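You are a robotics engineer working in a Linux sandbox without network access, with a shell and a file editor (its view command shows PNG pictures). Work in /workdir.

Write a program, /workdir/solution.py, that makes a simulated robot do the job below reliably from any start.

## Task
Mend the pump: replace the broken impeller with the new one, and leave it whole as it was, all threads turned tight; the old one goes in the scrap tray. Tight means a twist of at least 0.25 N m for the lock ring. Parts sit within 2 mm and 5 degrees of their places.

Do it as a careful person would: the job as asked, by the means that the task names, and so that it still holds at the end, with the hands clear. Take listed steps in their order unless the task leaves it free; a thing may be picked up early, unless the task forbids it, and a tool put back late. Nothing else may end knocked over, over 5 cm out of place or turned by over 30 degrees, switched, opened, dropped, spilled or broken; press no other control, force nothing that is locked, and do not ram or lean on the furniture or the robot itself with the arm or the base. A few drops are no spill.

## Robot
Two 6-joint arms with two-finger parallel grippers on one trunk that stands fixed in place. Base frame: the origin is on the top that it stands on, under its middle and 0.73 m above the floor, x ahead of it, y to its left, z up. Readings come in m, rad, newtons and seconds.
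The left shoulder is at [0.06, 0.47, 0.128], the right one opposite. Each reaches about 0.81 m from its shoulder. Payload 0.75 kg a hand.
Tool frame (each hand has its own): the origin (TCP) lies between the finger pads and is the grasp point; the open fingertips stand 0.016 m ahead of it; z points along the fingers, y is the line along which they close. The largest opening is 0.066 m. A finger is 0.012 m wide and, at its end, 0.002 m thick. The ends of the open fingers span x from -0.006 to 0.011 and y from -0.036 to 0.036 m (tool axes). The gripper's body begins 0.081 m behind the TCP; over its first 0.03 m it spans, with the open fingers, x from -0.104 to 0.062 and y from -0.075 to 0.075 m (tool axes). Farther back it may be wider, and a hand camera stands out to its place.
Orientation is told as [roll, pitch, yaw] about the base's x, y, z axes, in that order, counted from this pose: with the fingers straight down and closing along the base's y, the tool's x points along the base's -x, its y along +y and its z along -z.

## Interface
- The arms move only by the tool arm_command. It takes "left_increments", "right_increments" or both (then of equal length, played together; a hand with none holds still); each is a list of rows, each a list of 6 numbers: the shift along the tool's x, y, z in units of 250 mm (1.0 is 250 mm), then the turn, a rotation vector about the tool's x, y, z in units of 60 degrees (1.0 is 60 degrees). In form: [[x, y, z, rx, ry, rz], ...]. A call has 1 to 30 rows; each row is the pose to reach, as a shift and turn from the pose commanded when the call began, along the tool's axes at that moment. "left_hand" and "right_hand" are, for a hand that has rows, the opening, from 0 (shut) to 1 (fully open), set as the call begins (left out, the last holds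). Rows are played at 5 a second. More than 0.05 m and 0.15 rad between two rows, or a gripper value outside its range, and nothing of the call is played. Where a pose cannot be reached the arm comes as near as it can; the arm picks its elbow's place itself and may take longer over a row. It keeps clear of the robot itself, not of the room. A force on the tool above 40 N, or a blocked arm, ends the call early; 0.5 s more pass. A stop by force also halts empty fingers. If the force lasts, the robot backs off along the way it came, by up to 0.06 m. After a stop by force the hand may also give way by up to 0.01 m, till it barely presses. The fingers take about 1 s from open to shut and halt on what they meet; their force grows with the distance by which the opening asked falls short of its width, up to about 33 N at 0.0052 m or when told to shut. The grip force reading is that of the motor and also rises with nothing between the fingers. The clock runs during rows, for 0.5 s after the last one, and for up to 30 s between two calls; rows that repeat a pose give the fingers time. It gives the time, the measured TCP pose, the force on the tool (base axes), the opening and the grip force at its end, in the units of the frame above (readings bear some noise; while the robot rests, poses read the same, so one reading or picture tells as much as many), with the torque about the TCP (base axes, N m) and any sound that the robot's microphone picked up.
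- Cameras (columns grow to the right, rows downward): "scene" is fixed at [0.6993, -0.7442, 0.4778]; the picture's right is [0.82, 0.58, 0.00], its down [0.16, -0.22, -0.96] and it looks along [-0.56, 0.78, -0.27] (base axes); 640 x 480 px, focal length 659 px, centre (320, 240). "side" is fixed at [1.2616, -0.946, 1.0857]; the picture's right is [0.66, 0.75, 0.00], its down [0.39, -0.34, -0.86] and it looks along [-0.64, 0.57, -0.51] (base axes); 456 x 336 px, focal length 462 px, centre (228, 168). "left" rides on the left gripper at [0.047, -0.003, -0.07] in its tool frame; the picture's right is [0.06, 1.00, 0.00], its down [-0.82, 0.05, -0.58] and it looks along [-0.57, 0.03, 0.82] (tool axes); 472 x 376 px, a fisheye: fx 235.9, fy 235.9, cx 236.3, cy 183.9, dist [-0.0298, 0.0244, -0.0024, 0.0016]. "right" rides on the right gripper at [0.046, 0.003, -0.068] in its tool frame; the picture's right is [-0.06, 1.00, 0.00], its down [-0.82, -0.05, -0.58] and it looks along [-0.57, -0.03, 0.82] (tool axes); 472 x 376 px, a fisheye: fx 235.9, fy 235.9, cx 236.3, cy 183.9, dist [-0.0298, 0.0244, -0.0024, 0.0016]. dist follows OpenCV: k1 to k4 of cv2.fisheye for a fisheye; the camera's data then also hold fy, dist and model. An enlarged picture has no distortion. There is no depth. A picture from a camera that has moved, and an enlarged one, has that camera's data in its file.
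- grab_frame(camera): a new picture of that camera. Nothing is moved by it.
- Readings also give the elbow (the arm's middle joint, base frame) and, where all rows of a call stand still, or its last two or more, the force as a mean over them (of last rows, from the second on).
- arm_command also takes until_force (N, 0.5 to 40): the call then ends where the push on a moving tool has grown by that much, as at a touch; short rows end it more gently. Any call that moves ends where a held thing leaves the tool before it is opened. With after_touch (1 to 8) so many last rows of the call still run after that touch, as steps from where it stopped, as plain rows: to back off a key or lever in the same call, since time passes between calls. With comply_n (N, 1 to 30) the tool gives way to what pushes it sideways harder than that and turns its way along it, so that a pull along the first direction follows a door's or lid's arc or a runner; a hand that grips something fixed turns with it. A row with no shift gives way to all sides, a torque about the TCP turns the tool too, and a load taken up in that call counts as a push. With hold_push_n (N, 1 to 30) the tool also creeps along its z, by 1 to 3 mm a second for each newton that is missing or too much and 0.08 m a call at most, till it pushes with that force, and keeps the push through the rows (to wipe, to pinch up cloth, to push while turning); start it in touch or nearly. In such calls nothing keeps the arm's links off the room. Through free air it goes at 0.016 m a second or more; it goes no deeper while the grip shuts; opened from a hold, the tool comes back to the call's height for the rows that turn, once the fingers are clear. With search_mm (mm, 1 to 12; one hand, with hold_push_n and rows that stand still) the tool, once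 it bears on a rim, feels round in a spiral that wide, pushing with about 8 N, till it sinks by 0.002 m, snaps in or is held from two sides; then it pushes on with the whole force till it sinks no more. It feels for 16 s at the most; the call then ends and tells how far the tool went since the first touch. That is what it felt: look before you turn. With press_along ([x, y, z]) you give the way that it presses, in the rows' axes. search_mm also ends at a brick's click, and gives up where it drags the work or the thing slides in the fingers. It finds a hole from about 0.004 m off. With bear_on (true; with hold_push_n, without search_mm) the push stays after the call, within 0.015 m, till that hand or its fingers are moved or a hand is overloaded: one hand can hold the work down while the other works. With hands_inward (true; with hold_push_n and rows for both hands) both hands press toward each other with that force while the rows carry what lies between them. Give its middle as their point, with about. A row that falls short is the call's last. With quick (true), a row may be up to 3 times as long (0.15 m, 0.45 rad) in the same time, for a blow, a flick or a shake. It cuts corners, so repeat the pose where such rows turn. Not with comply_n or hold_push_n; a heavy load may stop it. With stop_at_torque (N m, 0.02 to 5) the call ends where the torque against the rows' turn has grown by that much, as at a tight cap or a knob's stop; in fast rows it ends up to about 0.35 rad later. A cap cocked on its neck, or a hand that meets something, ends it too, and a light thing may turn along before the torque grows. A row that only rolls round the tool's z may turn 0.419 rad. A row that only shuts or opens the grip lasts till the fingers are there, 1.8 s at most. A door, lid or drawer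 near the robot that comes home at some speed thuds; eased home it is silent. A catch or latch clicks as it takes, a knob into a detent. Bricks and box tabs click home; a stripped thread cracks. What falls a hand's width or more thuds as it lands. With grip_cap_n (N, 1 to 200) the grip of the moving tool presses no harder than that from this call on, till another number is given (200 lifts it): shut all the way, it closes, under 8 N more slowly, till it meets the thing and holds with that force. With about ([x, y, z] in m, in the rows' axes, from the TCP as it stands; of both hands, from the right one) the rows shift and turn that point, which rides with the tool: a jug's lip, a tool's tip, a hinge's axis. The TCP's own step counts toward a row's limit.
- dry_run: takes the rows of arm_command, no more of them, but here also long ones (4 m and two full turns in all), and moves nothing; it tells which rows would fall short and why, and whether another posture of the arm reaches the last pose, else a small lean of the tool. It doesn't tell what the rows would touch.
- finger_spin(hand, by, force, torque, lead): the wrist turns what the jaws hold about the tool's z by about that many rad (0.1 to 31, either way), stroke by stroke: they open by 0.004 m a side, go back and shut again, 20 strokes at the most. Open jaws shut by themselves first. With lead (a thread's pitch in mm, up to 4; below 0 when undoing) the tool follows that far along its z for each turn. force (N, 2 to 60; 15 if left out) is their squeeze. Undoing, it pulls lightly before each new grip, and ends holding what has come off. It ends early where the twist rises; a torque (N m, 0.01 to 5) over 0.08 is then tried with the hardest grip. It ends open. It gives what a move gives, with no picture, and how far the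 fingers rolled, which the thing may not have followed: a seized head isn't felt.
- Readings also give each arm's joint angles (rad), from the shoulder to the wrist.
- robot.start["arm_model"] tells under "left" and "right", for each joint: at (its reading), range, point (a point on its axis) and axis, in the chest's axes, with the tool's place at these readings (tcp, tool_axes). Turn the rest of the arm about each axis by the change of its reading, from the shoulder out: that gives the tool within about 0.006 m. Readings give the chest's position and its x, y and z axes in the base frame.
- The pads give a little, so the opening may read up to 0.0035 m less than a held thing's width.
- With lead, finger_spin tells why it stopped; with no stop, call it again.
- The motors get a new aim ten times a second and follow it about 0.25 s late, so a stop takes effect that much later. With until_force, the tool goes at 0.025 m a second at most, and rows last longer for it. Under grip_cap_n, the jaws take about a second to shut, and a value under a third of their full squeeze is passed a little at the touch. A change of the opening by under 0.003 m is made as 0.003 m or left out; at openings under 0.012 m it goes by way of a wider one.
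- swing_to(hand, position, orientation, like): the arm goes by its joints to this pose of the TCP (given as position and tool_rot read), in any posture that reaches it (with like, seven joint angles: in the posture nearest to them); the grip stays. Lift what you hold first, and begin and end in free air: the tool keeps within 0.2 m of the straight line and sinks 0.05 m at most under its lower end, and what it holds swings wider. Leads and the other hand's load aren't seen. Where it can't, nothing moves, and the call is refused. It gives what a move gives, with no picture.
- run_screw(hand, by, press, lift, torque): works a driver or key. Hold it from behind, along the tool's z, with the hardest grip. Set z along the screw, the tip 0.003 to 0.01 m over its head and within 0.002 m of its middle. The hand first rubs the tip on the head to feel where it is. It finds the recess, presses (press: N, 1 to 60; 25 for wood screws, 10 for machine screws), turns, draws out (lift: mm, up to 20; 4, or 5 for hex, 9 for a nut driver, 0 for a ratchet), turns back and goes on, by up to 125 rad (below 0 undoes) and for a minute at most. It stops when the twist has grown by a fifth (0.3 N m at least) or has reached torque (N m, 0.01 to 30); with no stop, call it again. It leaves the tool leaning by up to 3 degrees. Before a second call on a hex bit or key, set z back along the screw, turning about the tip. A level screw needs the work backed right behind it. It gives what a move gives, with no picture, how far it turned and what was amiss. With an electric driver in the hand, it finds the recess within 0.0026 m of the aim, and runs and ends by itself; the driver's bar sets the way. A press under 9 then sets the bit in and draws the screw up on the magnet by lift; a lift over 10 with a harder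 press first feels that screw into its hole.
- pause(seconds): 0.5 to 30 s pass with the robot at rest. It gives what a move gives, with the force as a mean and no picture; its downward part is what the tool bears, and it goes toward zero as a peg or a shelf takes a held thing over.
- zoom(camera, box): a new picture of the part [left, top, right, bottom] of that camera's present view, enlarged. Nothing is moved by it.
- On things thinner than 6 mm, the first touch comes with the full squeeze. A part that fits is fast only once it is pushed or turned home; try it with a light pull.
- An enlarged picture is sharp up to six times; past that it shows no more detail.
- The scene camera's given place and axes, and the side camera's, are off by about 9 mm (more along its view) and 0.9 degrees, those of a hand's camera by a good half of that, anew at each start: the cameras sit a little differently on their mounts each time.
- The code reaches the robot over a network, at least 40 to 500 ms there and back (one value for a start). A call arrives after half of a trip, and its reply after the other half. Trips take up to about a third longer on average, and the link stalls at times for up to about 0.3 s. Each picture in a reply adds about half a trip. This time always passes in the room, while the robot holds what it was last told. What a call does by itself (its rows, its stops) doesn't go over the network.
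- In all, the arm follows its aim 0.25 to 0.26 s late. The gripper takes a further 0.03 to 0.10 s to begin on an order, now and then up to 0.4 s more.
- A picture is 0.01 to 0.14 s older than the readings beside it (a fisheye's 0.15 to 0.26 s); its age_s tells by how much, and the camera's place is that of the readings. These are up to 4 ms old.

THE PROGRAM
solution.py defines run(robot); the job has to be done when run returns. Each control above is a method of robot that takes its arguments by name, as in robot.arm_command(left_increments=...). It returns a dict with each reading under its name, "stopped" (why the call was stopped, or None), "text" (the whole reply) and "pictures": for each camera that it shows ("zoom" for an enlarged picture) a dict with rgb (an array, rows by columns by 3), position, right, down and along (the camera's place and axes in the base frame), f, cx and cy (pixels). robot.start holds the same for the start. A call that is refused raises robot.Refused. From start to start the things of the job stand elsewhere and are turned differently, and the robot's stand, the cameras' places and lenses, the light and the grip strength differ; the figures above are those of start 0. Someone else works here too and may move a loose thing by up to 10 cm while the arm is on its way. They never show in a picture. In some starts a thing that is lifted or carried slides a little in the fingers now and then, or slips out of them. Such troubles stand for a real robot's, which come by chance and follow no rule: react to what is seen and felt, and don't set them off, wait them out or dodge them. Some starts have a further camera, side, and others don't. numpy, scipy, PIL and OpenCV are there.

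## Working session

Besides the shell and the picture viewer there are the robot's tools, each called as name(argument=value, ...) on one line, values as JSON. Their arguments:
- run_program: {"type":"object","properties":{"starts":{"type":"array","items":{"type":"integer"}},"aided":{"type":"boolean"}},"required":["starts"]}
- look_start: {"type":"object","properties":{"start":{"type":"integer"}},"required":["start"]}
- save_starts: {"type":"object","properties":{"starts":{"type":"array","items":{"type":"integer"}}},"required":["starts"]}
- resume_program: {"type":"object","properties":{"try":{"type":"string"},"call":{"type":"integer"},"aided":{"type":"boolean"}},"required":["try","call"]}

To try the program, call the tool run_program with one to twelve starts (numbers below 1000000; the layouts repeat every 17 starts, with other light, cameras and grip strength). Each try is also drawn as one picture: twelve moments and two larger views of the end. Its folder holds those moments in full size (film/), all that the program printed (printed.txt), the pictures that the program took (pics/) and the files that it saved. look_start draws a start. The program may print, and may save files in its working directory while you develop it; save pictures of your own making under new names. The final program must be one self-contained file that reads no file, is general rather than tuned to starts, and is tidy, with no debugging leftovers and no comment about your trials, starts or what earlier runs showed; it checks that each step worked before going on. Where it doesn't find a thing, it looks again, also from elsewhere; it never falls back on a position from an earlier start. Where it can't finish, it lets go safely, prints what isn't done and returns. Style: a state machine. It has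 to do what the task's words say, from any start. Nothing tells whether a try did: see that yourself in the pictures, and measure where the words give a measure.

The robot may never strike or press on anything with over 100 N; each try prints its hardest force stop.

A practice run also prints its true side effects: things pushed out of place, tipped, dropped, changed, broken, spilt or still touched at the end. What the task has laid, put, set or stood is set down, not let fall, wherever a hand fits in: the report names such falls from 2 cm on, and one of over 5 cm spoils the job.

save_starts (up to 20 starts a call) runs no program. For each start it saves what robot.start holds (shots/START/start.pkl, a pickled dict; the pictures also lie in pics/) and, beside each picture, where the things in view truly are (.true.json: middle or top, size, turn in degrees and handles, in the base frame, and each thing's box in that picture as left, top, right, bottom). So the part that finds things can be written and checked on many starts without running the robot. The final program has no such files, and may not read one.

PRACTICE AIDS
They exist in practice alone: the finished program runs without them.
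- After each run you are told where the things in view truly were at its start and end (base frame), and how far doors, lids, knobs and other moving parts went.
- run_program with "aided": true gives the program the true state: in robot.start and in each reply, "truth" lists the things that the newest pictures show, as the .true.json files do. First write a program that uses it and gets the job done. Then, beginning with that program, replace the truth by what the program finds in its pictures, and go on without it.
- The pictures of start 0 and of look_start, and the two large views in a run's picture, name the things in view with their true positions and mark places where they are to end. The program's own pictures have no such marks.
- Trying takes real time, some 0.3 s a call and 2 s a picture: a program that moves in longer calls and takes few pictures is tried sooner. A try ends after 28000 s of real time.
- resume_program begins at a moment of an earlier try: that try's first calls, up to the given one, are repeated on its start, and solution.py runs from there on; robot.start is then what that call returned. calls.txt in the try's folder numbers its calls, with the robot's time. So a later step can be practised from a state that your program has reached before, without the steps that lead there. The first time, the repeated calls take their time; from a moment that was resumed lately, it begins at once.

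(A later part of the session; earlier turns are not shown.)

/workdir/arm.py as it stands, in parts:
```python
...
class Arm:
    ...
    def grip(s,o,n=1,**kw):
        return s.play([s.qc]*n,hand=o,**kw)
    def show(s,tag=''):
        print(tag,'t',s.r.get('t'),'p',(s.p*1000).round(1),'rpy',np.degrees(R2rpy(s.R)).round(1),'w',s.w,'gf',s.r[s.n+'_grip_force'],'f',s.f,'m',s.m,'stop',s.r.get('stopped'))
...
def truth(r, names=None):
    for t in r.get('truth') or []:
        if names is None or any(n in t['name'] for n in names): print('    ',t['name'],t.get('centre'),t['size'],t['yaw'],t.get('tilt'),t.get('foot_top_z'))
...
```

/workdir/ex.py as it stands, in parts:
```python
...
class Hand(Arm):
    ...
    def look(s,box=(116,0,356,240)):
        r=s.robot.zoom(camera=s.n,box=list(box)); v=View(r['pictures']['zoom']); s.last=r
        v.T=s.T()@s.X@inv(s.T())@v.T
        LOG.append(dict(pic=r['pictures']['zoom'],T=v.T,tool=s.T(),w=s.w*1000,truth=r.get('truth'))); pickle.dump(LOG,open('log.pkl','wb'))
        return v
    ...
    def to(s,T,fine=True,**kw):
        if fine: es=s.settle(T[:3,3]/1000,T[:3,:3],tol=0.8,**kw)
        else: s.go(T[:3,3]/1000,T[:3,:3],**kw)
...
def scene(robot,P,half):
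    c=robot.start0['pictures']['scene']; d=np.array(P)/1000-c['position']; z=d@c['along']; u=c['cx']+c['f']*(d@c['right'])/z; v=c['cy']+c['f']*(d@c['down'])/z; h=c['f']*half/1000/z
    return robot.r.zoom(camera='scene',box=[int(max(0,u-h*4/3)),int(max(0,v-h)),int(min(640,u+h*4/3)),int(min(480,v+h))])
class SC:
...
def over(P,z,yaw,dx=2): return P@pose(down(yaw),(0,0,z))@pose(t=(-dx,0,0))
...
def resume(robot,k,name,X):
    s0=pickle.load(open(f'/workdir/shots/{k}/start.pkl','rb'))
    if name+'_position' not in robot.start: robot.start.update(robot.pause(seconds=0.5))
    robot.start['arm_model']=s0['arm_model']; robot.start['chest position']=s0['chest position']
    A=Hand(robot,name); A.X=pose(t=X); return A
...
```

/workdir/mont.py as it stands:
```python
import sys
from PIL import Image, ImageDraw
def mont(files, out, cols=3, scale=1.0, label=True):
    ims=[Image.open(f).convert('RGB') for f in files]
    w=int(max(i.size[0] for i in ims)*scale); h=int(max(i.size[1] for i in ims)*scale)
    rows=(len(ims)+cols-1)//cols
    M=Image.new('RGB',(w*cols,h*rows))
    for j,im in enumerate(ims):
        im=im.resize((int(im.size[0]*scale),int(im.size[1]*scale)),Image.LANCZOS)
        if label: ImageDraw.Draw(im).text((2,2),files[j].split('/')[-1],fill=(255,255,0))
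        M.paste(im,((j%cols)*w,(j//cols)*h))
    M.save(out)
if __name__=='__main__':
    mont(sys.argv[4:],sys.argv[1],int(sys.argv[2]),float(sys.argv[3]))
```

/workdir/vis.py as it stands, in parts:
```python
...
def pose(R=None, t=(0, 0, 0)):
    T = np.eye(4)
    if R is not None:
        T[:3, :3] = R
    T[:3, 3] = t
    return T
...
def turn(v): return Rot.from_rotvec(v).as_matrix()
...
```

```bash
cd /workdir && cat vis.py geo.py ex.py dev.py mk.sh
```

```text
import cv2
import numpy as np
from scipy.spatial import ConvexHull
from scipy.spatial.transform import Rotation as Rot

def pose(R=None, t=(0, 0, 0)):
    T = np.eye(4)
    if R is not None:
        T[:3, :3] = R
    T[:3, 3] = t
    return T
def inv(T): return pose(T[:3, :3].T, -T[:3, :3].T @ T[:3, 3])
def apply(T, P): return np.asarray(P, float) @ T[:3, :3].T + T[:3, 3]
def unit(v): return v / np.maximum(np.linalg.norm(v, axis=-1, keepdims=True), 1e-12)
def turn(v): return Rot.from_rotvec(v).as_matrix()
def turn_of(R): return Rot.from_matrix(R).as_rotvec()

def tone(rgb):
    """Brightness and two colour differences on a log scale, so that shade mostly shifts the first."""
    g = np.log(np.asarray(rgb, np.float32) + 18)
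    return np.stack([0.6 * g.mean(-1), 1.3 * (g[..., 0] - g[..., 1]), g[..., 2] - g[..., :2].mean(-1)], -1)

class View:
    def __init__(self, pic, T=None):
        self.rgb = pic['rgb']
        self.f, self.c = float(pic['f']), np.array([pic['cx'], pic['cy']], float) - 0.5
        R = Rot.from_matrix(np.array([pic['right'], pic['down'], pic['along']], float).T).as_matrix()
        self.T = pose(R, np.array(pic['position']) * 1000) if T is None else T
        self.size = np.array(self.rgb.shape[1::-1])
        self.smooth = cv2.GaussianBlur(self.rgb.astype(np.float32), (0, 0), 0.9)
        self.tone = tone(self.smooth)
    def project(self, P):
        V = apply(inv(self.T), P)
        return self.c + self.f * V[..., :2] / np.maximum(V[..., 2:], 1e-3)
    def rays(self, uv):
        uv = np.asarray(uv, float)
        return unit(np.concatenate([(uv - self.c) / self.f, np.ones(uv.shape[:-1] + (1,))], -1)) @ self.T[:3, :3].T
    def inside(self, uv, margin=3):
        return ((uv > margin) & (uv < self.size - 1 - margin)).all(-1)
    def sample(self, uv, raw=False):
        m = np.asarray(uv, np.float32).reshape(len(uv), -1, 2)
        return cv2.remap(self.smooth if raw else self.tone, m[..., 0], m[..., 1], cv2.INTER_LINEAR, borderMode=cv2.BORDER_REPLICATE).reshape(uv.shape[:-1] + (3,))

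class Ring:
    """A cylinder or tube round the z axis of its frame."""
    def __init__(self, colour, r, z0, z1, bore=0.0, T=np.eye(4), use=True):
        self.colour, self.r, self.z0, self.z1, self.bore, self.T, self.use = colour, r, z0, z1, bore, T, use
    def hit(self, o, d):
        best = np.full(len(d), np.inf)
        with np.errstate(all='ignore'):
            for z in (self.z0, self.z1):
                t = (z - o[2]) / d[:, 2]
                r = np.hypot(o[0] + t * d[:, 0], o[1] + t * d[:, 1])
                best = np.where((t > 0) & (r <= self.r) & (r >= self.bore) & (t < best), t, best)
            a, b = (d[:, :2] ** 2).sum(1), d[:, :2] @ o[:2]
            for r, sign in ((self.r, -1), (self.bore, 1)):
                if r > 0:
                    t = (-b + sign * np.sqrt(b * b - a * (o[:2] @ o[:2] - r * r))) / a
                    z = o[2] + t * d[:, 2]
                    best = np.where((t > 0) & (z >= self.z0) & (z <= self.z1) & (t < best), t, best)
        return best
    def edges(self, o, n=56, m=8):
        a = (np.arange(n) + 0.5) * 2 * np.pi / n
        radial, along = np.c_[np.cos(a), np.sin(a), 0 * a], np.c_[-np.sin(a), np.cos(a), 0 * a]
        P = [radial * r + [0, 0, z] for r in (self.r, self.bore) if r > 0 for z in (self.z0, self.z1)]
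        D = [along] * len(P)
        if self.z1 - self.z0 > 5:
            half = np.arccos(min(1.0, self.r / max(np.hypot(o[0], o[1]), 1e-9)))
            z = self.z0 + (np.arange(m) + 0.5) / m * (self.z1 - self.z0)
            for b in np.arctan2(o[1], o[0]) + np.array([-half, half]):
                P.append(np.c_[0 * z + self.r * np.cos(b), 0 * z + self.r * np.sin(b), z])
                D.append(np.tile([0.0, 0.0, 1.0], (m, 1)))
        return np.concatenate(P), np.concatenate(D)

class Block:
    """A convex solid between two faces with the same number of corners."""
    def __init__(self, colour, low, high, T=np.eye(4), use=True, count=None):
        self.colour, self.T, self.use = colour, T, use
        low, high = np.array(low, float), np.array(high, float)
        self.planes = np.unique(ConvexHull(np.r_[low, high]).equations.round(6), axis=0)
        ends = list(zip(low, np.roll(low, 1, 0))) + list(zip(high, np.roll(high, 1, 0))) + list(zip(low, high))
        P, D = [], []
        for a, b in ends:
            n = count or int(np.clip(np.linalg.norm(b - a) / 4, 1, 24))
            P.append(a + ((np.arange(n) + 0.5) / n)[:, None] * (b - a))
            D.append(np.tile(unit(b - a), (n, 1)))
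        self.P, self.D = np.concatenate(P), np.concatenate(D)
    def hit(self, o, d):
        den = d @ self.planes[:, :3].T
        den = np.where(np.abs(den) < 1e-9, 1e-9, den)
        t = -(self.planes[:, :3] @ o + self.planes[:, 3]) / den
        near, far = np.where(den < 0, t, -np.inf).max(1), np.where(den > 0, t, np.inf).min(1)
        return np.where((near <= far) & (near > 0), near, np.inf)
    def edges(self, o):
        return self.P, self.D

def box(colour, x, y, z, **kw):
    face = [(x[0], y[0]), (x[1], y[0]), (x[1], y[1]), (x[0], y[1])]
    return Block(colour, [p + (z[0],) for p in face], [p + (z[1],) for p in face], **kw)

BENCH = (92, 128, 108)

def cast(things, origin, rays):
    """Distance and tone of the first solid on each ray; the bench where there is none."""
    depth, colour = np.full(len(rays), np.inf), np.tile(np.array(BENCH, float), (len(rays), 1))
    for solids, T in things:
        for s in solids:
            W = inv(T @ s.T)
            t = s.hit(apply(W, origin), rays @ W[:3, :3].T)
            colour[t < depth] = s.colour
            depth = np.minimum(depth, t)
    return depth, tone(colour)

def all_edges(solids, T, eye):
    P, D = [], []
    for s in solids:
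        if s.use:
            p, d = s.edges(apply(inv(T @ s.T), eye))
            P.append(apply(s.T, p)); D.append(d @ s.T[:3, :3].T)
    return np.concatenate(P), np.concatenate(D)

def outline(view, solids, T, others=(), index=False):
    """The points of a model at which the picture should show a change of colour."""
    eye = view.T[:3, 3]
    P, D = all_edges(solids, T, eye)
    W = apply(T, P)
    uv = view.project(W)
    d = unit(view.project(W + 0.1 * D @ T[:3, :3].T) - uv)
    normal = np.c_[-d[:, 1], d[:, 0]]
    keep = np.flatnonzero(view.inside(uv) & ((W - eye) @ view.T[:3, 2] > 10))
    keep = keep[np.unique(np.c_[uv[keep] // 4, normal[keep].round()], axis=0, return_index=True)[1]]
    P, W, uv, normal = P[keep], W[keep], uv[keep], normal[keep]
    n = len(P)
    depth, tones = cast([(solids, T), *others], eye, view.rays(np.concatenate([uv + k * normal for k in (0.2, -0.2, 2, -2)])))
    depth, tones = depth.reshape(4, n), tones.reshape(4, n, 3)
    step = tones[0] - tones[1]
    ok = (depth[:2].min(0) > np.linalg.norm(W - eye, axis=1) - 3.5) & (np.linalg.norm(step, axis=1) > 0.12)
    ok &= (np.abs(depth[:2] - np.linalg.norm(W - eye, axis=1)).min(0) < 5)
    ok &= (np.abs(tones[2] - tones[0]).sum(1) < 0.01) & (np.abs(tones[3] - tones[1]).sum(1) < 0.01)
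    out = P[ok], normal[ok], unit(step[ok])
    return out + (keep[ok],) if index else out

def edge_strength(view, uv, normal, step):
    g = view.sample(uv + 1.3 * normal) - view.sample(uv - 1.3 * normal)
    along = (g * step).sum(-1)
    return np.maximum(along, 0) * np.clip(along / (np.linalg.norm(g, axis=-1) + 1e-6), 0, 1)

def find_edges(view, uv, normal, step, reach):
    """For each point, the offset along its normal of the best edge of the expected kind, and its quality."""
    s = np.arange(-reach - 1, reach + 1.1, 0.5)
    g = edge_strength(view, uv[:, None] + s[:, None] * normal[:, None], normal[:, None], step[:, None])
    mid = g[:, 1:-1]
    peak = (mid >= g[:, :-2]) & (mid > g[:, 2:])
    k = np.argmax(peak * mid / (mid + 0.15) * np.exp(-0.5 * (s[1:-1] / (reach + 1)) ** 2), 1)
    i = np.arange(len(uv))
    strength = mid[i, k] * peak[i, k]
    fine = np.arange(-2, 2.1, 0.5)
    at = uv[:, None] + (s[k + 1, None] + fine)[..., None] * normal[:, None]
    g = view.sample(at + normal[:, None], True) - view.sample(at - normal[:, None], True)
    g = (g * unit(g[:, 4])[:, None]).sum(-1)
    g = np.maximum(g - 0.6 * g.max(1, keepdims=True), 0) + 1e-9
    return s[k + 1] + g @ fine / g.sum(1), strength ** 2 / (strength ** 2 + 0.04 ** 2)

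def slide(view, solids, T, others, reach):
    """The pose moved across the picture to where the outline fits best."""
    P, normal, step = outline(view, solids, T, others)
    if len(P) < 8:
        return T
    pick = np.linspace(0, len(P) - 1, min(len(P), 160)).astype(int)
    W, normal, step = apply(T, P[pick]), normal[pick], step[pick]
    uv = view.project(W)
    s = np.arange(-reach * 1.5, reach * 1.5 + 0.1, 1.0)
    grid = np.stack(np.meshgrid(*[np.arange(-reach, reach + 0.1, 2.0)] * 2), -1).reshape(-1, 2)
    g = edge_strength(view, uv[:, None] + grid, normal[:, None], step[:, None])
    score = (g / (g + 0.06)).mean(0).reshape(int(np.sqrt(len(grid))), -1)
    best = grid[np.argmax(cv2.GaussianBlur(score.astype(np.float32), (0, 0), 0.8))]
    mid = W.mean(0)
    eye = view.T[:3, 3]
    return pose(t=view.rays(view.project(mid) + best) * np.linalg.norm(mid - eye) + eye - mid) @ T

def fit(views, solids, T, others=(), spread=(10.0, 0.1), reaches=(10, 6, 4, 3, 2), prior=None):
    """Moves a model till its outline lies on the edges in the views. spread: how far (mm, rad; or six numbers
    in base axes) it may plausibly lie from the prior pose. Gives the pose and the share of the outline found."""
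    prior = T if prior is None else prior
    stiff = 1 / np.array(spread if len(spread) == 6 else np.repeat(spread, 3), float) ** 2
    share = 0.0
    for reach in reaches:
        found = []
        for v in views:
            P, normal, step = outline(v, solids, T, others)
            if len(P):
                uv = v.project(apply(T, P))
                offset, quality = find_edges(v, uv, normal, step, reach)
                found.append((v, P, normal, uv + offset[:, None] * normal, quality))
        if not found:
            return T, 0.0
        for scale in (0.6 * reach, 0.4 * reach, 0.3 * reach, 0.3 * reach):
            H = np.diag(stiff)
            b = stiff * np.r_[prior[:3, 3] - T[:3, 3], turn_of(prior[:3, :3] @ T[:3, :3].T)]
            good = []
            for v, P, normal, seen, quality in found:
                W = apply(T, P)
                V = apply(inv(v.T), W)
                miss = ((seen - v.project(W)) * normal).sum(1)
                G = np.c_[normal, -(normal * V[:, :2]).sum(1) / V[:, 2]] * (v.f / V[:, 2:]) @ v.T[:3, :3].T
                J = np.c_[G, np.cross(W - T[:3, 3], G)]
                w = 0.3 * quality / (1 + (miss / scale) ** 2) ** 2
                H, b = H + J.T @ (w[:, None] * J), b + J.T @ (w * miss)
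                good.append(quality * (np.abs(miss) < 1.3))
            x = np.linalg.solve(H, b)
            T = pose(turn(x[3:]) @ T[:3, :3], T[:3, 3] + x[:3])
        share = float(np.concatenate(good).mean())
    fit.H=H; fit.n=len(np.concatenate(good))
    return T, share

def search(views, solids, T, others=(), spread=(15.0, 0.1), reach=40, tries=7, enough=0.9):
    """Like fit, from a rough pose: tries several nearby poses and keeps the one that fits best."""
    best = T, 0.0
    eye = views[0].T[:3, 3]
    mid = apply(T, all_edges(solids, T, eye)[0].mean(0))
    spread = np.array(spread if len(spread) == 6 else np.repeat(spread, 3), float)
    rng = np.random.default_rng(0)
    for k in range(tries):
        deeper = unit(mid - eye) * spread[:3].max() * (0, 0.7, -0.7, 1.4, -1.4)[k % 5]
        guess = pose(t=mid + deeper) @ pose(turn(rng.normal(size=3) * spread[3:] * (0.4 if k > 2 else 0))) @ pose(t=-mid) @ T
        found = fit(views, solids, slide(views[0], solids, guess, others, reach), others, spread, (14, 10, 7, 5, 3, 2), T)
        best = max(best, found, key=lambda b: b[1])
        if best[1] > enough:
            break
    return best

def flatten(pic, toward=(0, 0, 1), f=300.0, size=480):
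    """A fisheye picture as a pinhole picture that looks toward a direction in the camera's axes."""
    z = unit(np.array(toward, float))
    x = unit(np.cross([0, 1, 0], z))
    B = np.array([x, np.cross(z, x), z]).T
    u = (np.arange(size) + 0.5 - size / 2) / f
    V = unit(np.dstack([*np.meshgrid(u, u), np.ones((size, size))])) @ B.T
    a = np.arccos(V[..., 2])
    r = a * (1 + sum(k * a ** (2 * n + 2) for n, k in enumerate(pic['dist']))) / np.maximum(np.sin(a), 1e-9)
    rgb = cv2.remap(pic['rgb'], (pic['cx'] - 0.5 + pic['f'] * r * V[..., 0]).astype(np.float32),
                    (pic['cy'] - 0.5 + pic['fy'] * r * V[..., 1]).astype(np.float32), cv2.INTER_CUBIC)
    right, down, along = B.T @ np.array([pic['right'], pic['down'], pic['along']])
    return dict(rgb=rgb, f=f, cx=size / 2, cy=size / 2, position=pic['position'], right=right, down=down, along=along)
from vis import *
GREY=(112,105,102); IRON=(135,128,125); CREAM=(220,205,180); COPPER=(165,75,35); YELLOW=(235,195,70); WHITE=(240,238,232); BLACK=(55,50,50); GREEN=(75,165,90)
G0=dict(h=6,fx=42,fxi=2,fy0=-56.5,fy1=-29,ft=1.5,fz=46,cz=43.5,cx=39.5,tw=2,yx=29,yy=-70.5,yy1=-60,yz=36,px=23,py=18,pz=35,lx0=39,lx1=50.4,ly0=-3,ly1=45,
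   br=26,bz0=45.5,sx=14,sz=60,sr=6.5,sy=55,br2=7.5,by=50,rr=30,rz0=67,rz1=97,rb=20,nr=12,cr=15.5,gz0=126,gz1=152,gr=22,cz0=114,cz1=111)
G={**G0,**dict(h=6,fx=40,fxi=1.2,fy0=-57,fy1=-29,ft=2,fz=46,cx=39.5,tw=2.3,yx=26.5,yy=-72.5,yy1=-58,yz=36,lx0=36.5,lx1=49.5,ly0=-3,ly1=43,br=26,bz0=47,sx=14,sz=59,sr=7,sy=50,br2=8,by=45,rb=19.5)}
G.update(h=6.5,fy0=-57.3,fy1=-29.2,fz=46.3,cz=45,yx=26.6,yy=-72.8,lx0=36.7,lx1=50,ly1=44,br=25.8,bz0=47.2,sx=0,sz=59,sy=62,by=57,sr=6.5,br2=7.5,rb=19.8,rz0=66.5,cz1=110.7)
def body(p,n=None):
    g=p.get; kw=dict(count=n); S=[box(GREY,(-55,55),(-75,75),(0,g('h')),count=n and 24), box(WHITE,(g('lx0'),g('lx1')),(g('ly0'),g('ly1')),(g('h'),g('h')+0.1),**kw),
       box(IRON,(-g('yx'),g('yx')),(g('yy'),g('yy1')),(8,g('yz')),**kw), box(IRON,(-g('px'),g('px')),(g('yy1'),g('py')),(8,g('pz')),use=False)]
    ym=(g('fy0')+g('fy1'))/2
    for s in (1,-1):
        xs=lambda a,b:tuple(sorted((s*a,s*b)))
        S+=[box(CREAM,xs(g('fxi'),g('fx')),(g('fy0'),g('fy0')+g('ft')),(g('h'),g('fz')),**kw),box(CREAM,xs(g('fxi'),g('fx')),(g('fy1')-g('ft'),g('fy1')),(g('h'),g('fz')),**kw),
            box(COPPER,xs(g('fxi')+1,g('cx')),(g('fy0')+g('ft'),g('fy1')-g('ft')),(8,g('cz')),use=False),box(YELLOW,xs(g('fxi')+4,g('cx')-3),(ym-g('tw'),ym+g('tw')),(g('cz'),g('cz')+.3),**kw)]
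    Ts=pose(turn([-np.pi/2,0,0]),(g('sx'),0,g('sz')))
    S+=[Ring(CREAM,g('br'),g('bz0'),66),Ring(CREAM,g('sr'),10,g('by'),T=Ts),Ring(CREAM,g('br2'),g('by'),g('sy'),T=Ts)]
    return S
def top(p):
    g=p.get
    return [Ring(BLACK,g('rr'),g('rz0'),g('rz1'),g('rb')),Ring(CREAM,24,80,90,use=False),Ring(CREAM,g('nr'),90,g('cz1')),Ring(CREAM,g('cr'),g('cz1'),g('cz0')),Ring(GREEN,g('cr'),g('cz0'),g('gz0')),Ring(GREEN,g('gr'),g('gz0'),g('gz1'))]
DARK=(48,44,42)
F=dict(xa=-2,xb=8,t0=1.6,xc=-19,xd=17,t1=21,yo=-0.2,yi=5)
def fingers(p,w,n=None):
    g=p.get; S=[]
    for s in (1,-1):
        y=w/2+g('yo')
        tip=[(g('xa'),s*y,16),(g('xb'),s*y,16),(g('xb'),s*(y+g('t0')),16),(g('xa'),s*(y+g('t0')),16)]
        base=[(g('xc'),s*(y+g('yi')),-28),(g('xd'),s*(y+g('yi')),-28),(g('xd'),s*(y+g('t1')),-28),(g('xc'),s*(y+g('t1')),-28)]
        S+=[Block(DARK,tip,base,count=14),Block(DARK,np.array(base)+[0,0,0.2],np.array(base)*[1.6,1,1]+[0,s*3,-28],use=False)]
    return S
import pickle
class Hand(Arm):
    def T(s): return pose(s.R,s.p*1000)
    def look(s,box=(116,0,356,240)):
        r=s.robot.zoom(camera=s.n,box=list(box)); v=View(r['pictures']['zoom']); s.last=r
        v.T=s.T()@s.X@inv(s.T())@v.T
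        LOG.append(dict(pic=r['pictures']['zoom'],T=v.T,tool=s.T(),w=s.w*1000,truth=r.get('truth'))); pickle.dump(LOG,open('log.pkl','wb'))
        return v
    def calib(s):
        s.X=np.eye(4); v=s.look((116,80,356,280))
        T,sh=search([v],fingers(F,s.w*1000),s.T(),spread=(7,0.01),reach=40,tries=5); s.X=inv(T)@s.T(); print('calib',s.X[:3,3].round(1),sh)
    def to(s,T,fine=True,**kw):
        if fine: es=s.settle(T[:3,3]/1000,T[:3,:3],tol=0.8,**kw)
        else: s.go(T[:3,3]/1000,T[:3,:3],**kw)
    def fing(s): return (fingers(F,s.w*1000),s.T())
LOG=[]
def scene(robot,P,half):
    c=robot.start0['pictures']['scene']; d=np.array(P)/1000-c['position']; z=d@c['along']; u=c['cx']+c['f']*(d@c['right'])/z; v=c['cy']+c['f']*(d@c['down'])/z; h=c['f']*half/1000/z
    return robot.r.zoom(camera='scene',box=[int(max(0,u-h*4/3)),int(max(0,v-h)),int(min(640,u+h*4/3)),int(min(480,v+h))])
class SC:
    def __init__(s,robot,k): s.r=robot; s.start0=pickle.load(open(f'/workdir/shots/{k}/start.pkl','rb'))
def over(P,z,yaw,dx=2): return P@pose(down(yaw),(0,0,z))@pose(t=(-dx,0,0))
def sP(P): return (P[:3,3].round(1),np.degrees(turn_of(P[:3,:3])).round(2))

def resume(robot,k,name,X):
    s0=pickle.load(open(f'/workdir/shots/{k}/start.pkl','rb'))
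    if name+'_position' not in robot.start: robot.start.update(robot.pause(seconds=0.5))
    robot.start['arm_model']=s0['arm_model']; robot.start['chest position']=s0['chest position']
    A=Hand(robot,name); A.X=pose(t=X); return A
def resync(A,r):
    A.read(r); A.qc=A.q.copy(); A.side=np.zeros(6)
def roll(A,a,per=0.3,**kw):
    n=int(np.ceil(abs(a)/per)); qs=[A.qc+np.array([0,0,0,0,0,a*k/n])*np.sign(A.C.ax[5]@A.C.R[:,2]) for k in range(1,n+1)]
    A.side[5]=0
    return A.play(qs,**kw)
from vis import *
import json
from PIL import Image
def load(path):
    d=json.load(open(path.replace('.png','.json'))); d['rgb']=np.array(Image.open(path).convert('RGB')); return d
def draw(view,things,others=(),k=2,crop=None):
    im=cv2.resize(np.ascontiguousarray(view.rgb),None,fx=k,fy=k,interpolation=cv2.INTER_CUBIC)
    for i,(s,T) in enumerate(things):
        P,n,st=outline(view,s,T,list(others)+[t for j,t in enumerate(things) if j!=i])
        if not len(P): continue
        uv=view.project(apply(T,P)); off,q=find_edges(view,uv,n,st,2)
        for u,o,qq in zip(uv,off,q):
            cv2.circle(im,tuple((((u+0.5)*k-0.5)*16).round().astype(int).tolist()),20,(0,255,255) if qq>0.5 and abs(o)<1.3 else (255,0,255),-1,cv2.LINE_AA,4)
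    return im
def sheet(ims,out='/tmp/a.png',cols=2):
    h=max(i.shape[0] for i in ims); w=max(i.shape[1] for i in ims); rows=(len(ims)+cols-1)//cols
    M=np.zeros((h*rows,w*cols,3),np.uint8)
    for j,i in enumerate(ims): M[j//cols*h:j//cols*h+i.shape[0],j%cols*w:j%cols*w+i.shape[1]]=i
    Image.fromarray(M).save(out)
def bundle(items,model,params,free,rounds=(4,3,2,2,2),verbose=True):
    """items: list of [views,T,key,others]; model(params,key)->solids"""
    params=dict(params)
    for reach in rounds:
        nf=len(free); H=np.eye(nf)/3**2; b=np.zeros(nf)
        for it in items:
            vs,T,key,others=it; S=model(params,key); T,sh=fit(vs,S,T,others,reaches=(reach,reach),spread=(20,.2)); it[1]=T
            Ss=[model({**params,k:params[k]+0.01},key) for k in free]; Js=[];ws=[];ms=[]
            for v in vs:
                P,n,st,idx=outline(v,S,T,others,True); W=apply(T,P); uv=v.project(W); off,q=find_edges(v,uv,n,st,reach)
                V=apply(inv(v.T),W); G=np.c_[n,-(n*V[:,:2]).sum(1)/V[:,2]]*(v.f/V[:,2:])@v.T[:3,:3].T
                Jp=np.array([((apply(T,all_edges(s,T,v.T[:3,3])[0][idx])-W)*G).sum(1)/0.01 for s in Ss]).T
                Js.append(np.c_[Jp,G,np.cross(W-T[:3,3],G)]); ws.append(0.3*q/(1+(off/(0.5*reach))**2)**2); ms.append(off)
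            J=np.concatenate(Js); w=np.concatenate(ws); m=np.concatenate(ms)
            A=J.T@(w[:,None]*J); g=J.T@(w*m); Pi=np.linalg.inv(A[nf:,nf:]+np.diag([1/400]*3+[25]*3))
            H+=A[:nf,:nf]-A[:nf,nf:]@Pi@A[nf:,:nf]; b+=g[:nf]-A[:nf,nf:]@Pi@g[nf:]
        x=np.linalg.solve(H,b)
        for k,d in zip(free,x): params[k]+=d
    sd=np.sqrt(np.diag(np.linalg.inv(H)))
    if verbose: print(' '.join(f'{k}={params[k]:.2f}({s:.2f})' for k,s in zip(free,sd)))
    return params
np.set_printoptions(suppress=True,linewidth=200,precision=2)
#!/bin/bash
cat kin.py vis.py geo.py arm.py ex.py $1 | grep -v "^from vis import" > solution.py
```

```bash
cd /workdir && cat e6.py e8.py e9.py; ls runs; cat runs/012_start0/calls.txt | tail -20; cat runs/012_start0/printed.txt | tail -40; cat shots/0/pics/000_left.true.json | head -80
```

```text
def run(robot):
    A=Hand(robot,'left'); sc=SC(robot,0); yaw=-1.28
    A.go([0.22,0.15,0.26],down(-0.9)); A.go([0.185,0.05,0.23],down(yaw),hold=1); A.calib()
    S=body(G)+top(G); P,sh=search([A.look((116,0,356,200))],S,pose(t=(185,50,0)),[A.fing()]); print(sP(P),sh)
    for z in (185,150,120):
        A.to(over(P,z,yaw),step=0.01); P,sh=fit([A.look()],S,P,[A.fing()],spread=(5,0.03)); print(z,sP(P),sh)
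    A.to(over(P,118,yaw)); scene(sc,(185,50,110),70)
    A.to(over(P,92,yaw),step=0.004,fine=False); A.show(); P2,sh=fit([A.look()],S,P,[A.fing()],spread=(5,0.03)); print(sP(P2),sh)
    scene(sc,(185,50,110),70)
    r=A.grip(0,n=6); A.show(); brief(r)
    r=robot.finger_spin(hand='left',by=-3.0,force=40,lead=-3); brief(r); truth(r,['ring','body']); A.read(r); A.show()
    truth(scene(sc,(185,50,110),70),['ring','body','cover','strainer'])
def run(robot):
    A=resume(robot,0,'left',(3.8,0.3,-10)); sc=SC(robot,0); yaw=-1.28-1.4
    A.qc=A.q+np.array([-3,-25,0,5,0,0])*1e-3*0
    P=pose(turn(np.radians([0.38,-1.71,-1.19])),(188.4,46.9,-2.3)); S=body(G)+top(G)
    A.to(over(P,125,-1.28,0),step=0.005)
    A.to(over(P,125,yaw,0));  P,sh=fit([A.look()],S,P,[A.fing()],spread=(5,0.03)); print(sP(P),sh)
    A.to(over(P,120,yaw,0)); A.to(over(P,93,yaw,0),step=0.004)
    for k in range(6):
        P,sh=fit([A.look()],S,P,[A.fing()],spread=(5,0.03)); print('in tool',(inv(A.T())@P@[0,0,82,1]).round(1),sP(P),sh)
        r=A.grip(0,n=2); A.show('gripped')
        r=roll(A,-2.8); A.show('turned'); brief(r)
        r=A.grip(1,n=2); A.show('open')
        r=scene(sc,(185,50,110),70); truth(r,['ring','cover','body'])
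        roll(A,2.8,0.4)
def run(robot):
    A=resume(robot,0,'left',(3.8,0.3,-10)); sc=SC(robot,0); yaw=-1.28
    P=pose(turn(np.radians([0.38,-1.71,-1.19])),(189.4,46.9,-2.3)); S=body(G)+top({**G,'rz0':73.5,'rz1':104})
    A.go(A.p+[0,0,0.05],step=0.004)
    A.to(over(P,146,yaw));  P,sh=fit([A.look()],S,P,[A.fing()],spread=(5,0.03)); print(sP(P),sh)
    A.to(over(P,146,yaw)); A.grip(0,n=2); A.show('grip')
    for z in (152,160,172,200):
        A.to(over(P,z,yaw),step=0.003,fine=False); A.show(z); brief(A.r); A.look()
        r=scene(sc,(185,50,120),75); truth(r)
002_start3
003_start0
004_start0
005_start0
005_start1
006_start0
007_start1
008_start0
009_start0
010_start0
011_start0
012_start0
88 103.3 s zoom
89 104.4 s arm_command
90 105.2 s arm_command
91 106.0 s arm_command
92 106.8 s arm_command
93 107.7 s arm_command
94 108.5 s arm_command
95 110.8 s arm_command
96 111.9 s arm_command
97 112.0 s zoom
98 112.2 s zoom
99 113.7 s arm_command
100 113.8 s zoom
101 114.0 s zoom
102 115.7 s arm_command
103 115.8 s zoom
104 116.0 s zoom
105 118.7 s arm_command
106 118.8 s zoom
107 119.0 s zoom
     pump leaflet [-0.182, 0.064, 0.133] [0.42, 0.193, 0.265] 97.0 0 [0.0, 0.265]
160 t 113.7 p [184.9  46.5 154.9] rpy [  2.2   0.9 -75. ] w 0.0428 gf 33.2 f [-0.4  0.  -5.5] m [-0.15 -0.07 -0.04] stop None
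    None | []
     new impeller [0.167, -0.095, 0.041] [0.036, 0.036, 0.064] 113.0 0 [0.009, 0.073]
     wear plate [0.186, 0.05, 0.08] [0.05, 0.05, 0.02] 91.0 0 [0.07, 0.09]
     pump cover [0.184, 0.054, 0.116] [0.05, 0.05, 0.042] 90.0 3 [0.094, 0.139]
     lock ring [0.185, 0.052, 0.093] [0.06, 0.06, 0.03] -26.0 3 [0.076, 0.11]
     inlet strainer [0.183, 0.055, 0.144] [0.044, 0.044, 0.038] 90.0 3 [0.124, 0.165]
     scrap tray None [0.15, 0.12] 66.0 None None
     pump body [0.186, 0.049, 0.038] [0.15, 0.11, 0.075] 90.0 0 [0.0, 0.075]
     scrap tray [0.151, 0.262, 0.018] [0.16, 0.13, 0.035] 66.0 0 [0.0, 0.035]
     pump parts board [0.13, -0.212, 0.019] [0.26, 0.28, 0.038] 95.0 0 [0.0, 0.038]
     pump leaflet [-0.182, 0.064, 0.133] [0.42, 0.193, 0.265] 97.0 0 [0.0, 0.265]
172 t 115.7 p [185.3  44.1 169. ] rpy [  1.8   0.5 -75. ] w 0.0428 gf 32.9 f [ 0.   0.  -4.7] m [-0.14 -0.12 -0.01] stop None
    None | []
     new impeller [0.167, -0.095, 0.041] [0.036, 0.036, 0.064] 113.0 0 [0.009, 0.073]
     wear plate [0.186, 0.05, 0.08] [0.05, 0.05, 0.02] 91.0 0 [0.07, 0.09]
     sealing ring [0.185, 0.051, 0.081] [0.05, 0.05, 0.006] 91.0 0 [0.078, 0.084]
     pump cover [0.184, 0.051, 0.13] [0.05, 0.05, 0.042] 90.0 3 [0.108, 0.153]
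     lock ring [0.185, 0.049, 0.107] [0.06, 0.06, 0.03] -26.0 3 [0.09, 0.125]
     inlet strainer [0.184, 0.053, 0.158] [0.044, 0.044, 0.038] 90.0 3 [0.138, 0.179]
     scrap tray None [0.15, 0.12] 66.0 None None
     pump body [0.186, 0.049, 0.038] [0.15, 0.11, 0.075] 90.0 0 [0.0, 0.075]
     scrap tray [0.151, 0.262, 0.018] [0.16, 0.13, 0.035] 66.0 0 [0.0, 0.035]
     pump parts board [0.13, -0.212, 0.019] [0.26, 0.28, 0.038] 95.0 0 [0.0, 0.038]
     pump leaflet [-0.182, 0.064, 0.133] [0.42, 0.193, 0.265] 97.0 0 [0.0, 0.265]
200 t 118.7 p [183.9  43.3 196.5] rpy [  1.8   0.  -75.2] w 0.0428 gf 32.8 f [ 0.9 -0.4 -4.4] m [-0.17  0.02  0.  ] stop None
    None | []
     new impeller [0.167, -0.095, 0.041] [0.036, 0.036, 0.064] 113.0 0 [0.009, 0.073]
     wear plate [0.186, 0.05, 0.08] [0.05, 0.05, 0.02] 91.0 0 [0.07, 0.09]
     sealing ring [0.185, 0.051, 0.081] [0.05, 0.05, 0.006] 91.0 0 [0.078, 0.084]
     pump cover [0.183, 0.05, 0.158] [0.05, 0.05, 0.042] 90.0 4 [0.135, 0.181]
     lock ring [0.184, 0.048, 0.135] [0.06, 0.06, 0.03] -27.0 4 [0.117, 0.153]
     inlet strainer [0.182, 0.052, 0.186] [0.044, 0.044, 0.038] 90.0 4 [0.165, 0.207]
     broken impeller [0.185, 0.05, 0.056] [0.036, 0.036, 0.064] 90.0 0 [0.024, 0.088]
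     scrap tray None [0.15, 0.12] 66.0 None None
     pump body [0.186, 0.049, 0.038] [0.15, 0.11, 0.075] 90.0 0 [0.0, 0.075]
     scrap tray [0.151, 0.262, 0.018] [0.16, 0.13, 0.035] 66.0 0 [0.0, 0.035]
     pump parts board [0.13, -0.212, 0.019] [0.26, 0.28, 0.038] 95.0 0 [0.0, 0.038]
     pump leaflet [-0.182, 0.064, 0.133] [0.42, 0.193, 0.265] 97.0 0 [0.0, 0.265]
{"time_s": 0.0, "things": [{"name": "new impeller", "centre": [0.167, -0.095, 0.041], "size": [0.036, 0.036, 0.064], "yaw": 113.0, "tilt": 0, "foot_top_z": [0.009, 0.073], "box": [0, -11, 32, 22]}, {"name": "pump cover", "centre": [0.185, 0.05, 0.105], "size": [0.05, 0.05, 0.042], "yaw": 90.0, "tilt": 0, "foot_top_z": [0.084, 0.126], "box": [5, -45, 71, 22]}, {"name": "slip ring", "centre": [0.185, 0.05, 0.09], "size": [0.05, 0.049, 0.005], "yaw": 90.0, "tilt": 0, "foot_top_z": [0.088, 0.093], "box": [25, -33, 58, 10]}, {"name": "lock ring", "centre": [0.185, 0.05, 0.082], "size": [0.06, 0.06, 0.03], "yaw": 90.0, "tilt": 0, "foot_top_z": [0.067, 0.097], "box": [8, -56, 96, 33]}, {"name": "inlet strainer", "centre": [0.185, 0.05, 0.133], "size": [0.044, 0.044, 0.038], "yaw": 90.0, "tilt": 0, "foot_top_z": [0.114, 0.152], "box": [3, -46, 59, 15]}, {"name": "scrap tray", "top": [0.151, 0.262, 0.004], "size": [0.15, 0.12], "yaw": 66.0}, {"name": "scrap tray", "centre": [0.151, 0.262, 0.018], "size": [0.16, 0.13, 0.035], "yaw": 66.0, "tilt": 0, "foot_top_z": [0.0, 0.035], "box": [122, -82, 305, 26]}, {"name": "pump body", "centre": [0.185, 0.05, 0.038], "size": [0.15, 0.11, 0.075], "yaw": 90.0, "tilt": 0, "foot_top_z": [0.0, 0.075], "box": [22, -56, 147, 52]}, {"name": "pump parts board", "centre": [0.13, -0.212, 0.019], "size": [0.26, 0.28, 0.038], "yaw": 95.0, "tilt": 0, "foot_top_z": [0.0, 0.038], "box": [-18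, -17, 62, 75]}]}
```

View /workdir/start0/pics/000_scene.png

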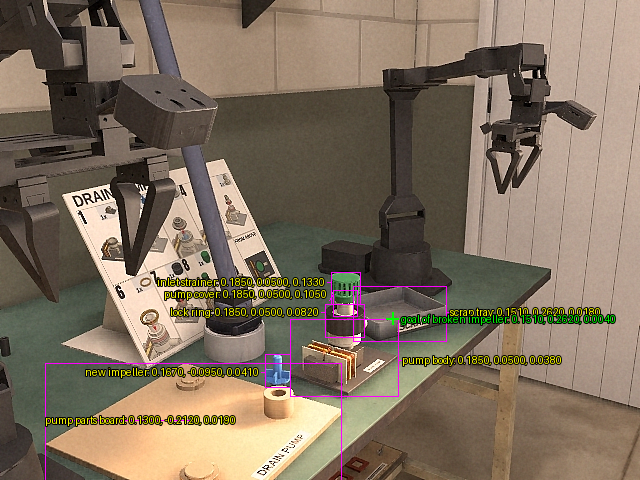

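```bash
cd /workdir && ls runs/012_start0 runs/012_start0/pics; cd runs/012_start0/pics; F=$(ls *.png | tail -4); python3 /workdir/mont.py /tmp/a.png 2 1 $F
```

```text
runs/012_start0:
calls.txt
film
film.png
log.pkl
pics
printed.txt
solution.py

runs/012_start0/pics:
107_zoom.json
107_zoom.png
117_zoom.json
117_zoom.png
118_zoom.json
118_zoom.png
120_zoom.json
120_zoom.png
121_zoom.json
121_zoom.png
123_zoom.json
123_zoom.png
124_zoom.json
124_zoom.png
127_zoom.json
127_zoom.png
128_zoom.json
128_zoom.png
```

View /tmp/a.png

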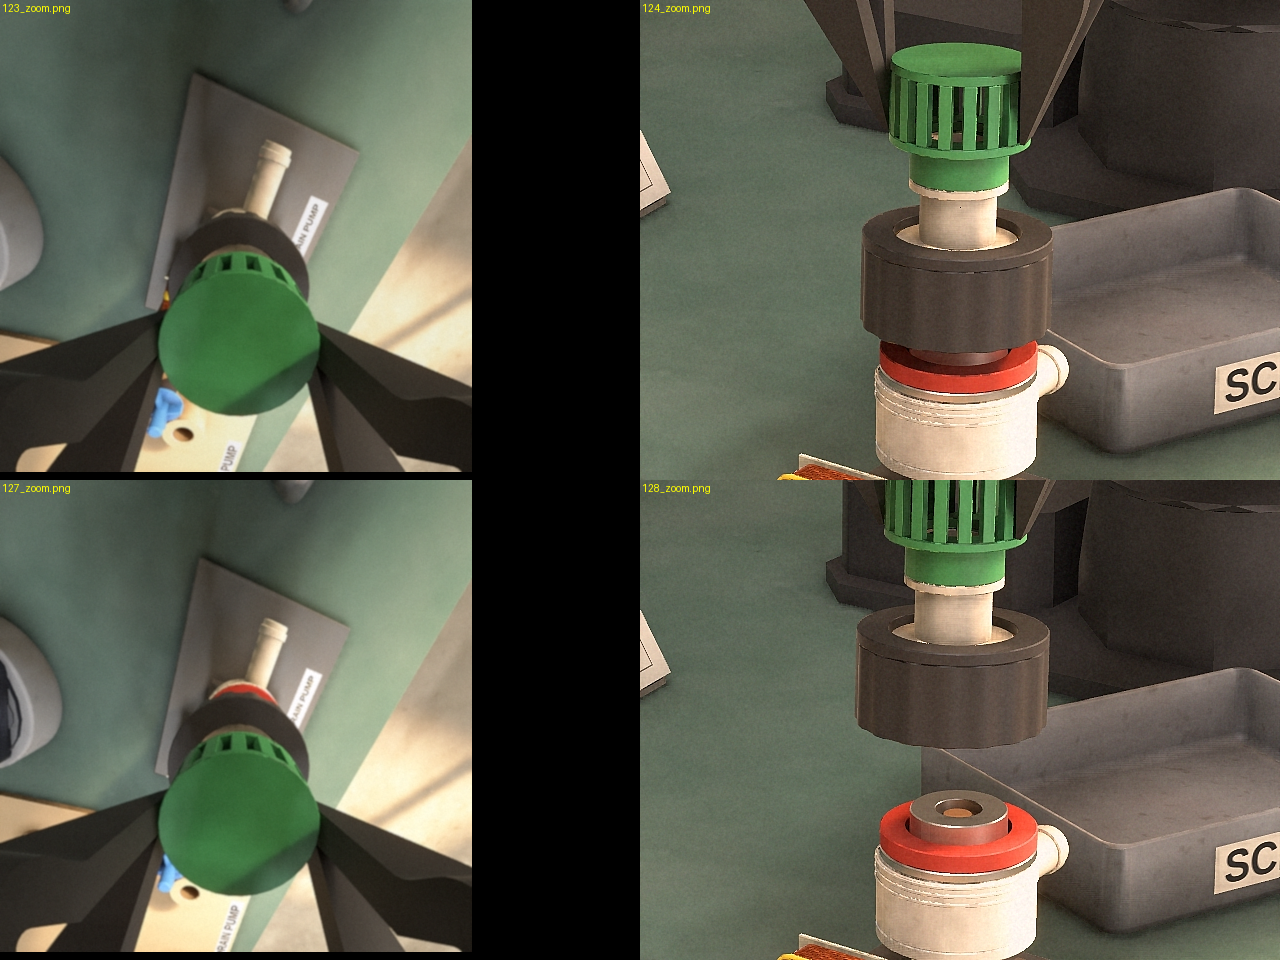

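```bash
cd /workdir
cat > e10.py <<'E'
def run(robot):
    A=resume(robot,0,'left',(3.8,0.3,-10)); sc=SC(robot,0); yaw=-1.28
    P=pose(turn(np.radians([0.38,-1.71,-1.19])),(189.4,46.9,-2.3))
    truth(scene(sc,(185,50,80),35),['plate','seal'])
    Q=P@pose(t=(100,70,0))
    A.to(over(Q,200,yaw),step=0.01,fine=False); A.show()
    truth(scene(sc,(185,50,80),35),['plate','seal'])
    A.to(over(Q,100,yaw),step=0.008,fine=False); A.show()
    for z in (85,75,68,63,60):
        A.to(over(Q,z,yaw),step=0.003,fine=False); A.show(z); A.look()
        truth(scene(sc,(285,120,40),60),['cover','ring','strainer'])
    A.grip(1,n=3); A.show('open')
    A.to(over(Q,120,yaw),step=0.005,fine=False); A.look(); truth(scene(sc,(285,120,40),60),['cover','ring','strainer'])
    A.to(over(Q,160,yaw),step=0.01,fine=False); A.look()
    A.to(over(P,160,yaw),step=0.01); A.look()
    A.to(over(P,125,yaw),step=0.01); A.look(); A.look((176,60,296,180))
E
./mk.sh e10.py
```

```text
(no output)
```

resume_program(try="runs/012_start0", call=107, aided=true)

```text
start 0: the program ran to its end; ended at 155 s after 38 calls; force stops 0; side effects: none; picture: runs/013_start0/film.png
truly, at the start (base frame, m): new impeller middle [0.167, -0.095, 0.041], turned 113.0 degrees; pump cover middle [0.185, 0.05, 0.105], turned 90.0 degrees; slip ring middle [0.185, 0.05, 0.09], turned 90.0 degrees; lock ring middle [0.185, 0.05, 0.082], turned 90.0 degrees; inlet strainer middle [0.185, 0.05, 0.133], turned 90.0 degrees; scrap tray top [0.151, 0.262, 0.004], turned 66.0 degrees; scrap tray middle [0.151, 0.262, 0.018], turned 66.0 degrees; pump body middle [0.185, 0.05, 0.038], turned 90.0 degrees; pump parts board middle [0.13, -0.212, 0.019], turned 95.0 degrees
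truly, at the end (base frame, m): new impeller middle [0.167, -0.095, 0.041], turned 113.0 degrees; wear plate middle [0.186, 0.05, 0.08], turned 91.0 degrees; sealing ring middle [0.185, 0.051, 0.081], turned 91.0 degrees; pump cover middle [0.288, 0.118, 0.021], turned 91.0 degrees; slip ring middle [0.288, 0.118, 0.007], turned 91.0 degrees; lock ring middle [0.288, 0.117, 0.015], turned -25.0 degrees; inlet strainer middle [0.288, 0.118, 0.049], turned 91.0 degrees; broken impeller middle [0.185, 0.05, 0.056], turned 90.0 degrees; scrap tray top [0.151, 0.262, 0.004], turned 66.0 degrees; pump body middle [0.186, 0.049, 0.038], turned 90.0 degrees; scrap tray middle [0.151, 0.262, 0.018], turned 66.0 degrees; pump parts board middle [0.13, -0.212, 0.019], turned 95.0 degrees; pump leaflet middle [-0.182, 0.064, 0.133], turned 97.0 degrees
5, 0.05, 0.042] 90.0 4 [0.023, 0.07]
     slip ring [0.288, 0.116, 0.032] [0.05, 0.049, 0.005] 90.0 4 [0.027, 0.037]
     lock ring [0.289, 0.115, 0.024] [0.06, 0.06, 0.03] -26.0 4 [0.006, 0.042]
     inlet strainer [0.287, 0.119, 0.075] [0.044, 0.044, 0.038] 90.0 4 [0.054, 0.096]
75 t 130.2 p [288.7 112.3  76.5] rpy [  1.8  -0.1 -74.3] w 0.0428 gf 33.6 f [ 0.9 -1.4  1.6] m [ 0.12  0.11 -0.03] stop None
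     pump cover [0.288, 0.118, 0.037] [0.05, 0.05, 0.042] 91.0 4 [0.013, 0.06]
     slip ring [0.288, 0.117, 0.022] [0.05, 0.049, 0.005] 91.0 4 [0.017, 0.027]
     lock ring [0.288, 0.116, 0.015] [0.06, 0.06, 0.03] -25.0 1 [0.0, 0.031]
     inlet strainer [0.287, 0.12, 0.065] [0.044, 0.044, 0.038] 91.0 4 [0.044, 0.086]
68 t 131.8 p [288.8 112.5  68.5] rpy [  1.6   0.2 -74.8] w 0.0428 gf 33.0 f [-0.2 -1.3  1.6] m [0.1  0.07 0.06] stop None
     pump cover [0.287, 0.118, 0.029] [0.05, 0.05, 0.042] 91.0 4 [0.006, 0.052]
     slip ring [0.288, 0.117, 0.014] [0.05, 0.049, 0.005] 90.0 4 [0.01, 0.019]
     lock ring [0.288, 0.117, 0.015] [0.06, 0.06, 0.03] -25.0 0 [0.0, 0.03]
     inlet strainer [0.287, 0.12, 0.057] [0.044, 0.044, 0.038] 91.0 4 [0.036, 0.078]
63 t 133.3 p [289.1 112.1  63.8] rpy [  1.8  -0.3 -74.5] w 0.0428 gf 33.0 f [ 0.5 -0.2  2.8] m [0.12 0.16 0.03] stop None
     pump cover [0.288, 0.117, 0.024] [0.05, 0.05, 0.042] 91.0 4 [0.001, 0.048]
     slip ring [0.288, 0.116, 0.01] [0.05, 0.049, 0.005] 91.0 4 [0.005, 0.015]
     lock ring [0.288, 0.117, 0.015] [0.06, 0.06, 0.03] -25.0 0 [0.0, 0.03]
     inlet strainer [0.287, 0.119, 0.052] [0.044, 0.044, 0.038] 91.0 4 [0.031, 0.073]
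60 t 134.4 p [289.7 112.2  62.3] rpy [  1.7  -0.2 -74.5] w 0.0428 gf 33.1 f [-2.   1.2  3.7] m [0.01 0.04 0.  ] stop None
     pump cover [0.288, 0.118, 0.023] [0.05, 0.05, 0.042] 91.0 4 [-0.001, 0.046]
     slip ring [0.289, 0.117, 0.008] [0.05, 0.049, 0.005] 91.0 4 [0.003, 0.013]
     lock ring [0.288, 0.117, 0.015] [0.06, 0.06, 0.03] -25.0 0 [0.0, 0.03]
     inlet strainer [0.288, 0.12, 0.051] [0.044, 0.044, 0.038] 91.0 4 [0.03, 0.072]
open t 137.5 p [289.7 112.5  62.4] rpy [  1.7  -0.1 -74.5] w 0.066 gf 0.1 f [-1.3  2.  -1. ] m [-0.14  0.    0.01] stop None
     pump cover [0.288, 0.118, 0.021] [0.05, 0.05, 0.042] 91.0 0 [0.0, 0.042]
     slip ring [0.288, 0.118, 0.007] [0.05, 0.049, 0.005] 91.0 0 [0.004, 0.009]
     lock ring [0.288, 0.117, 0.015] [0.06, 0.06, 0.03] -25.0 0 [0.0, 0.03]
     inlet strainer [0.288, 0.118, 0.049] [0.044, 0.044, 0.038] 91.0 0 [0.03, 0.068]
```

```bash
cd /workdir/runs/013_start0/pics; ls *.png; F=$(ls *.png); set -- $F; python3 /workdir/mont.py /tmp/a.png 2 1 $2 ${12} $(ls *.png | tail -5) 
```

```text
130_zoom.png
131_zoom.png
133_zoom.png
137_zoom.png
138_zoom.png
140_zoom.png
141_zoom.png
143_zoom.png
144_zoom.png
147_zoom.png
148_zoom.png
150_zoom.png
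151_zoom.png
155_zoom.png
156_zoom.png
158_zoom.png
165_zoom.png
171_zoom.png
172_zoom.png
```

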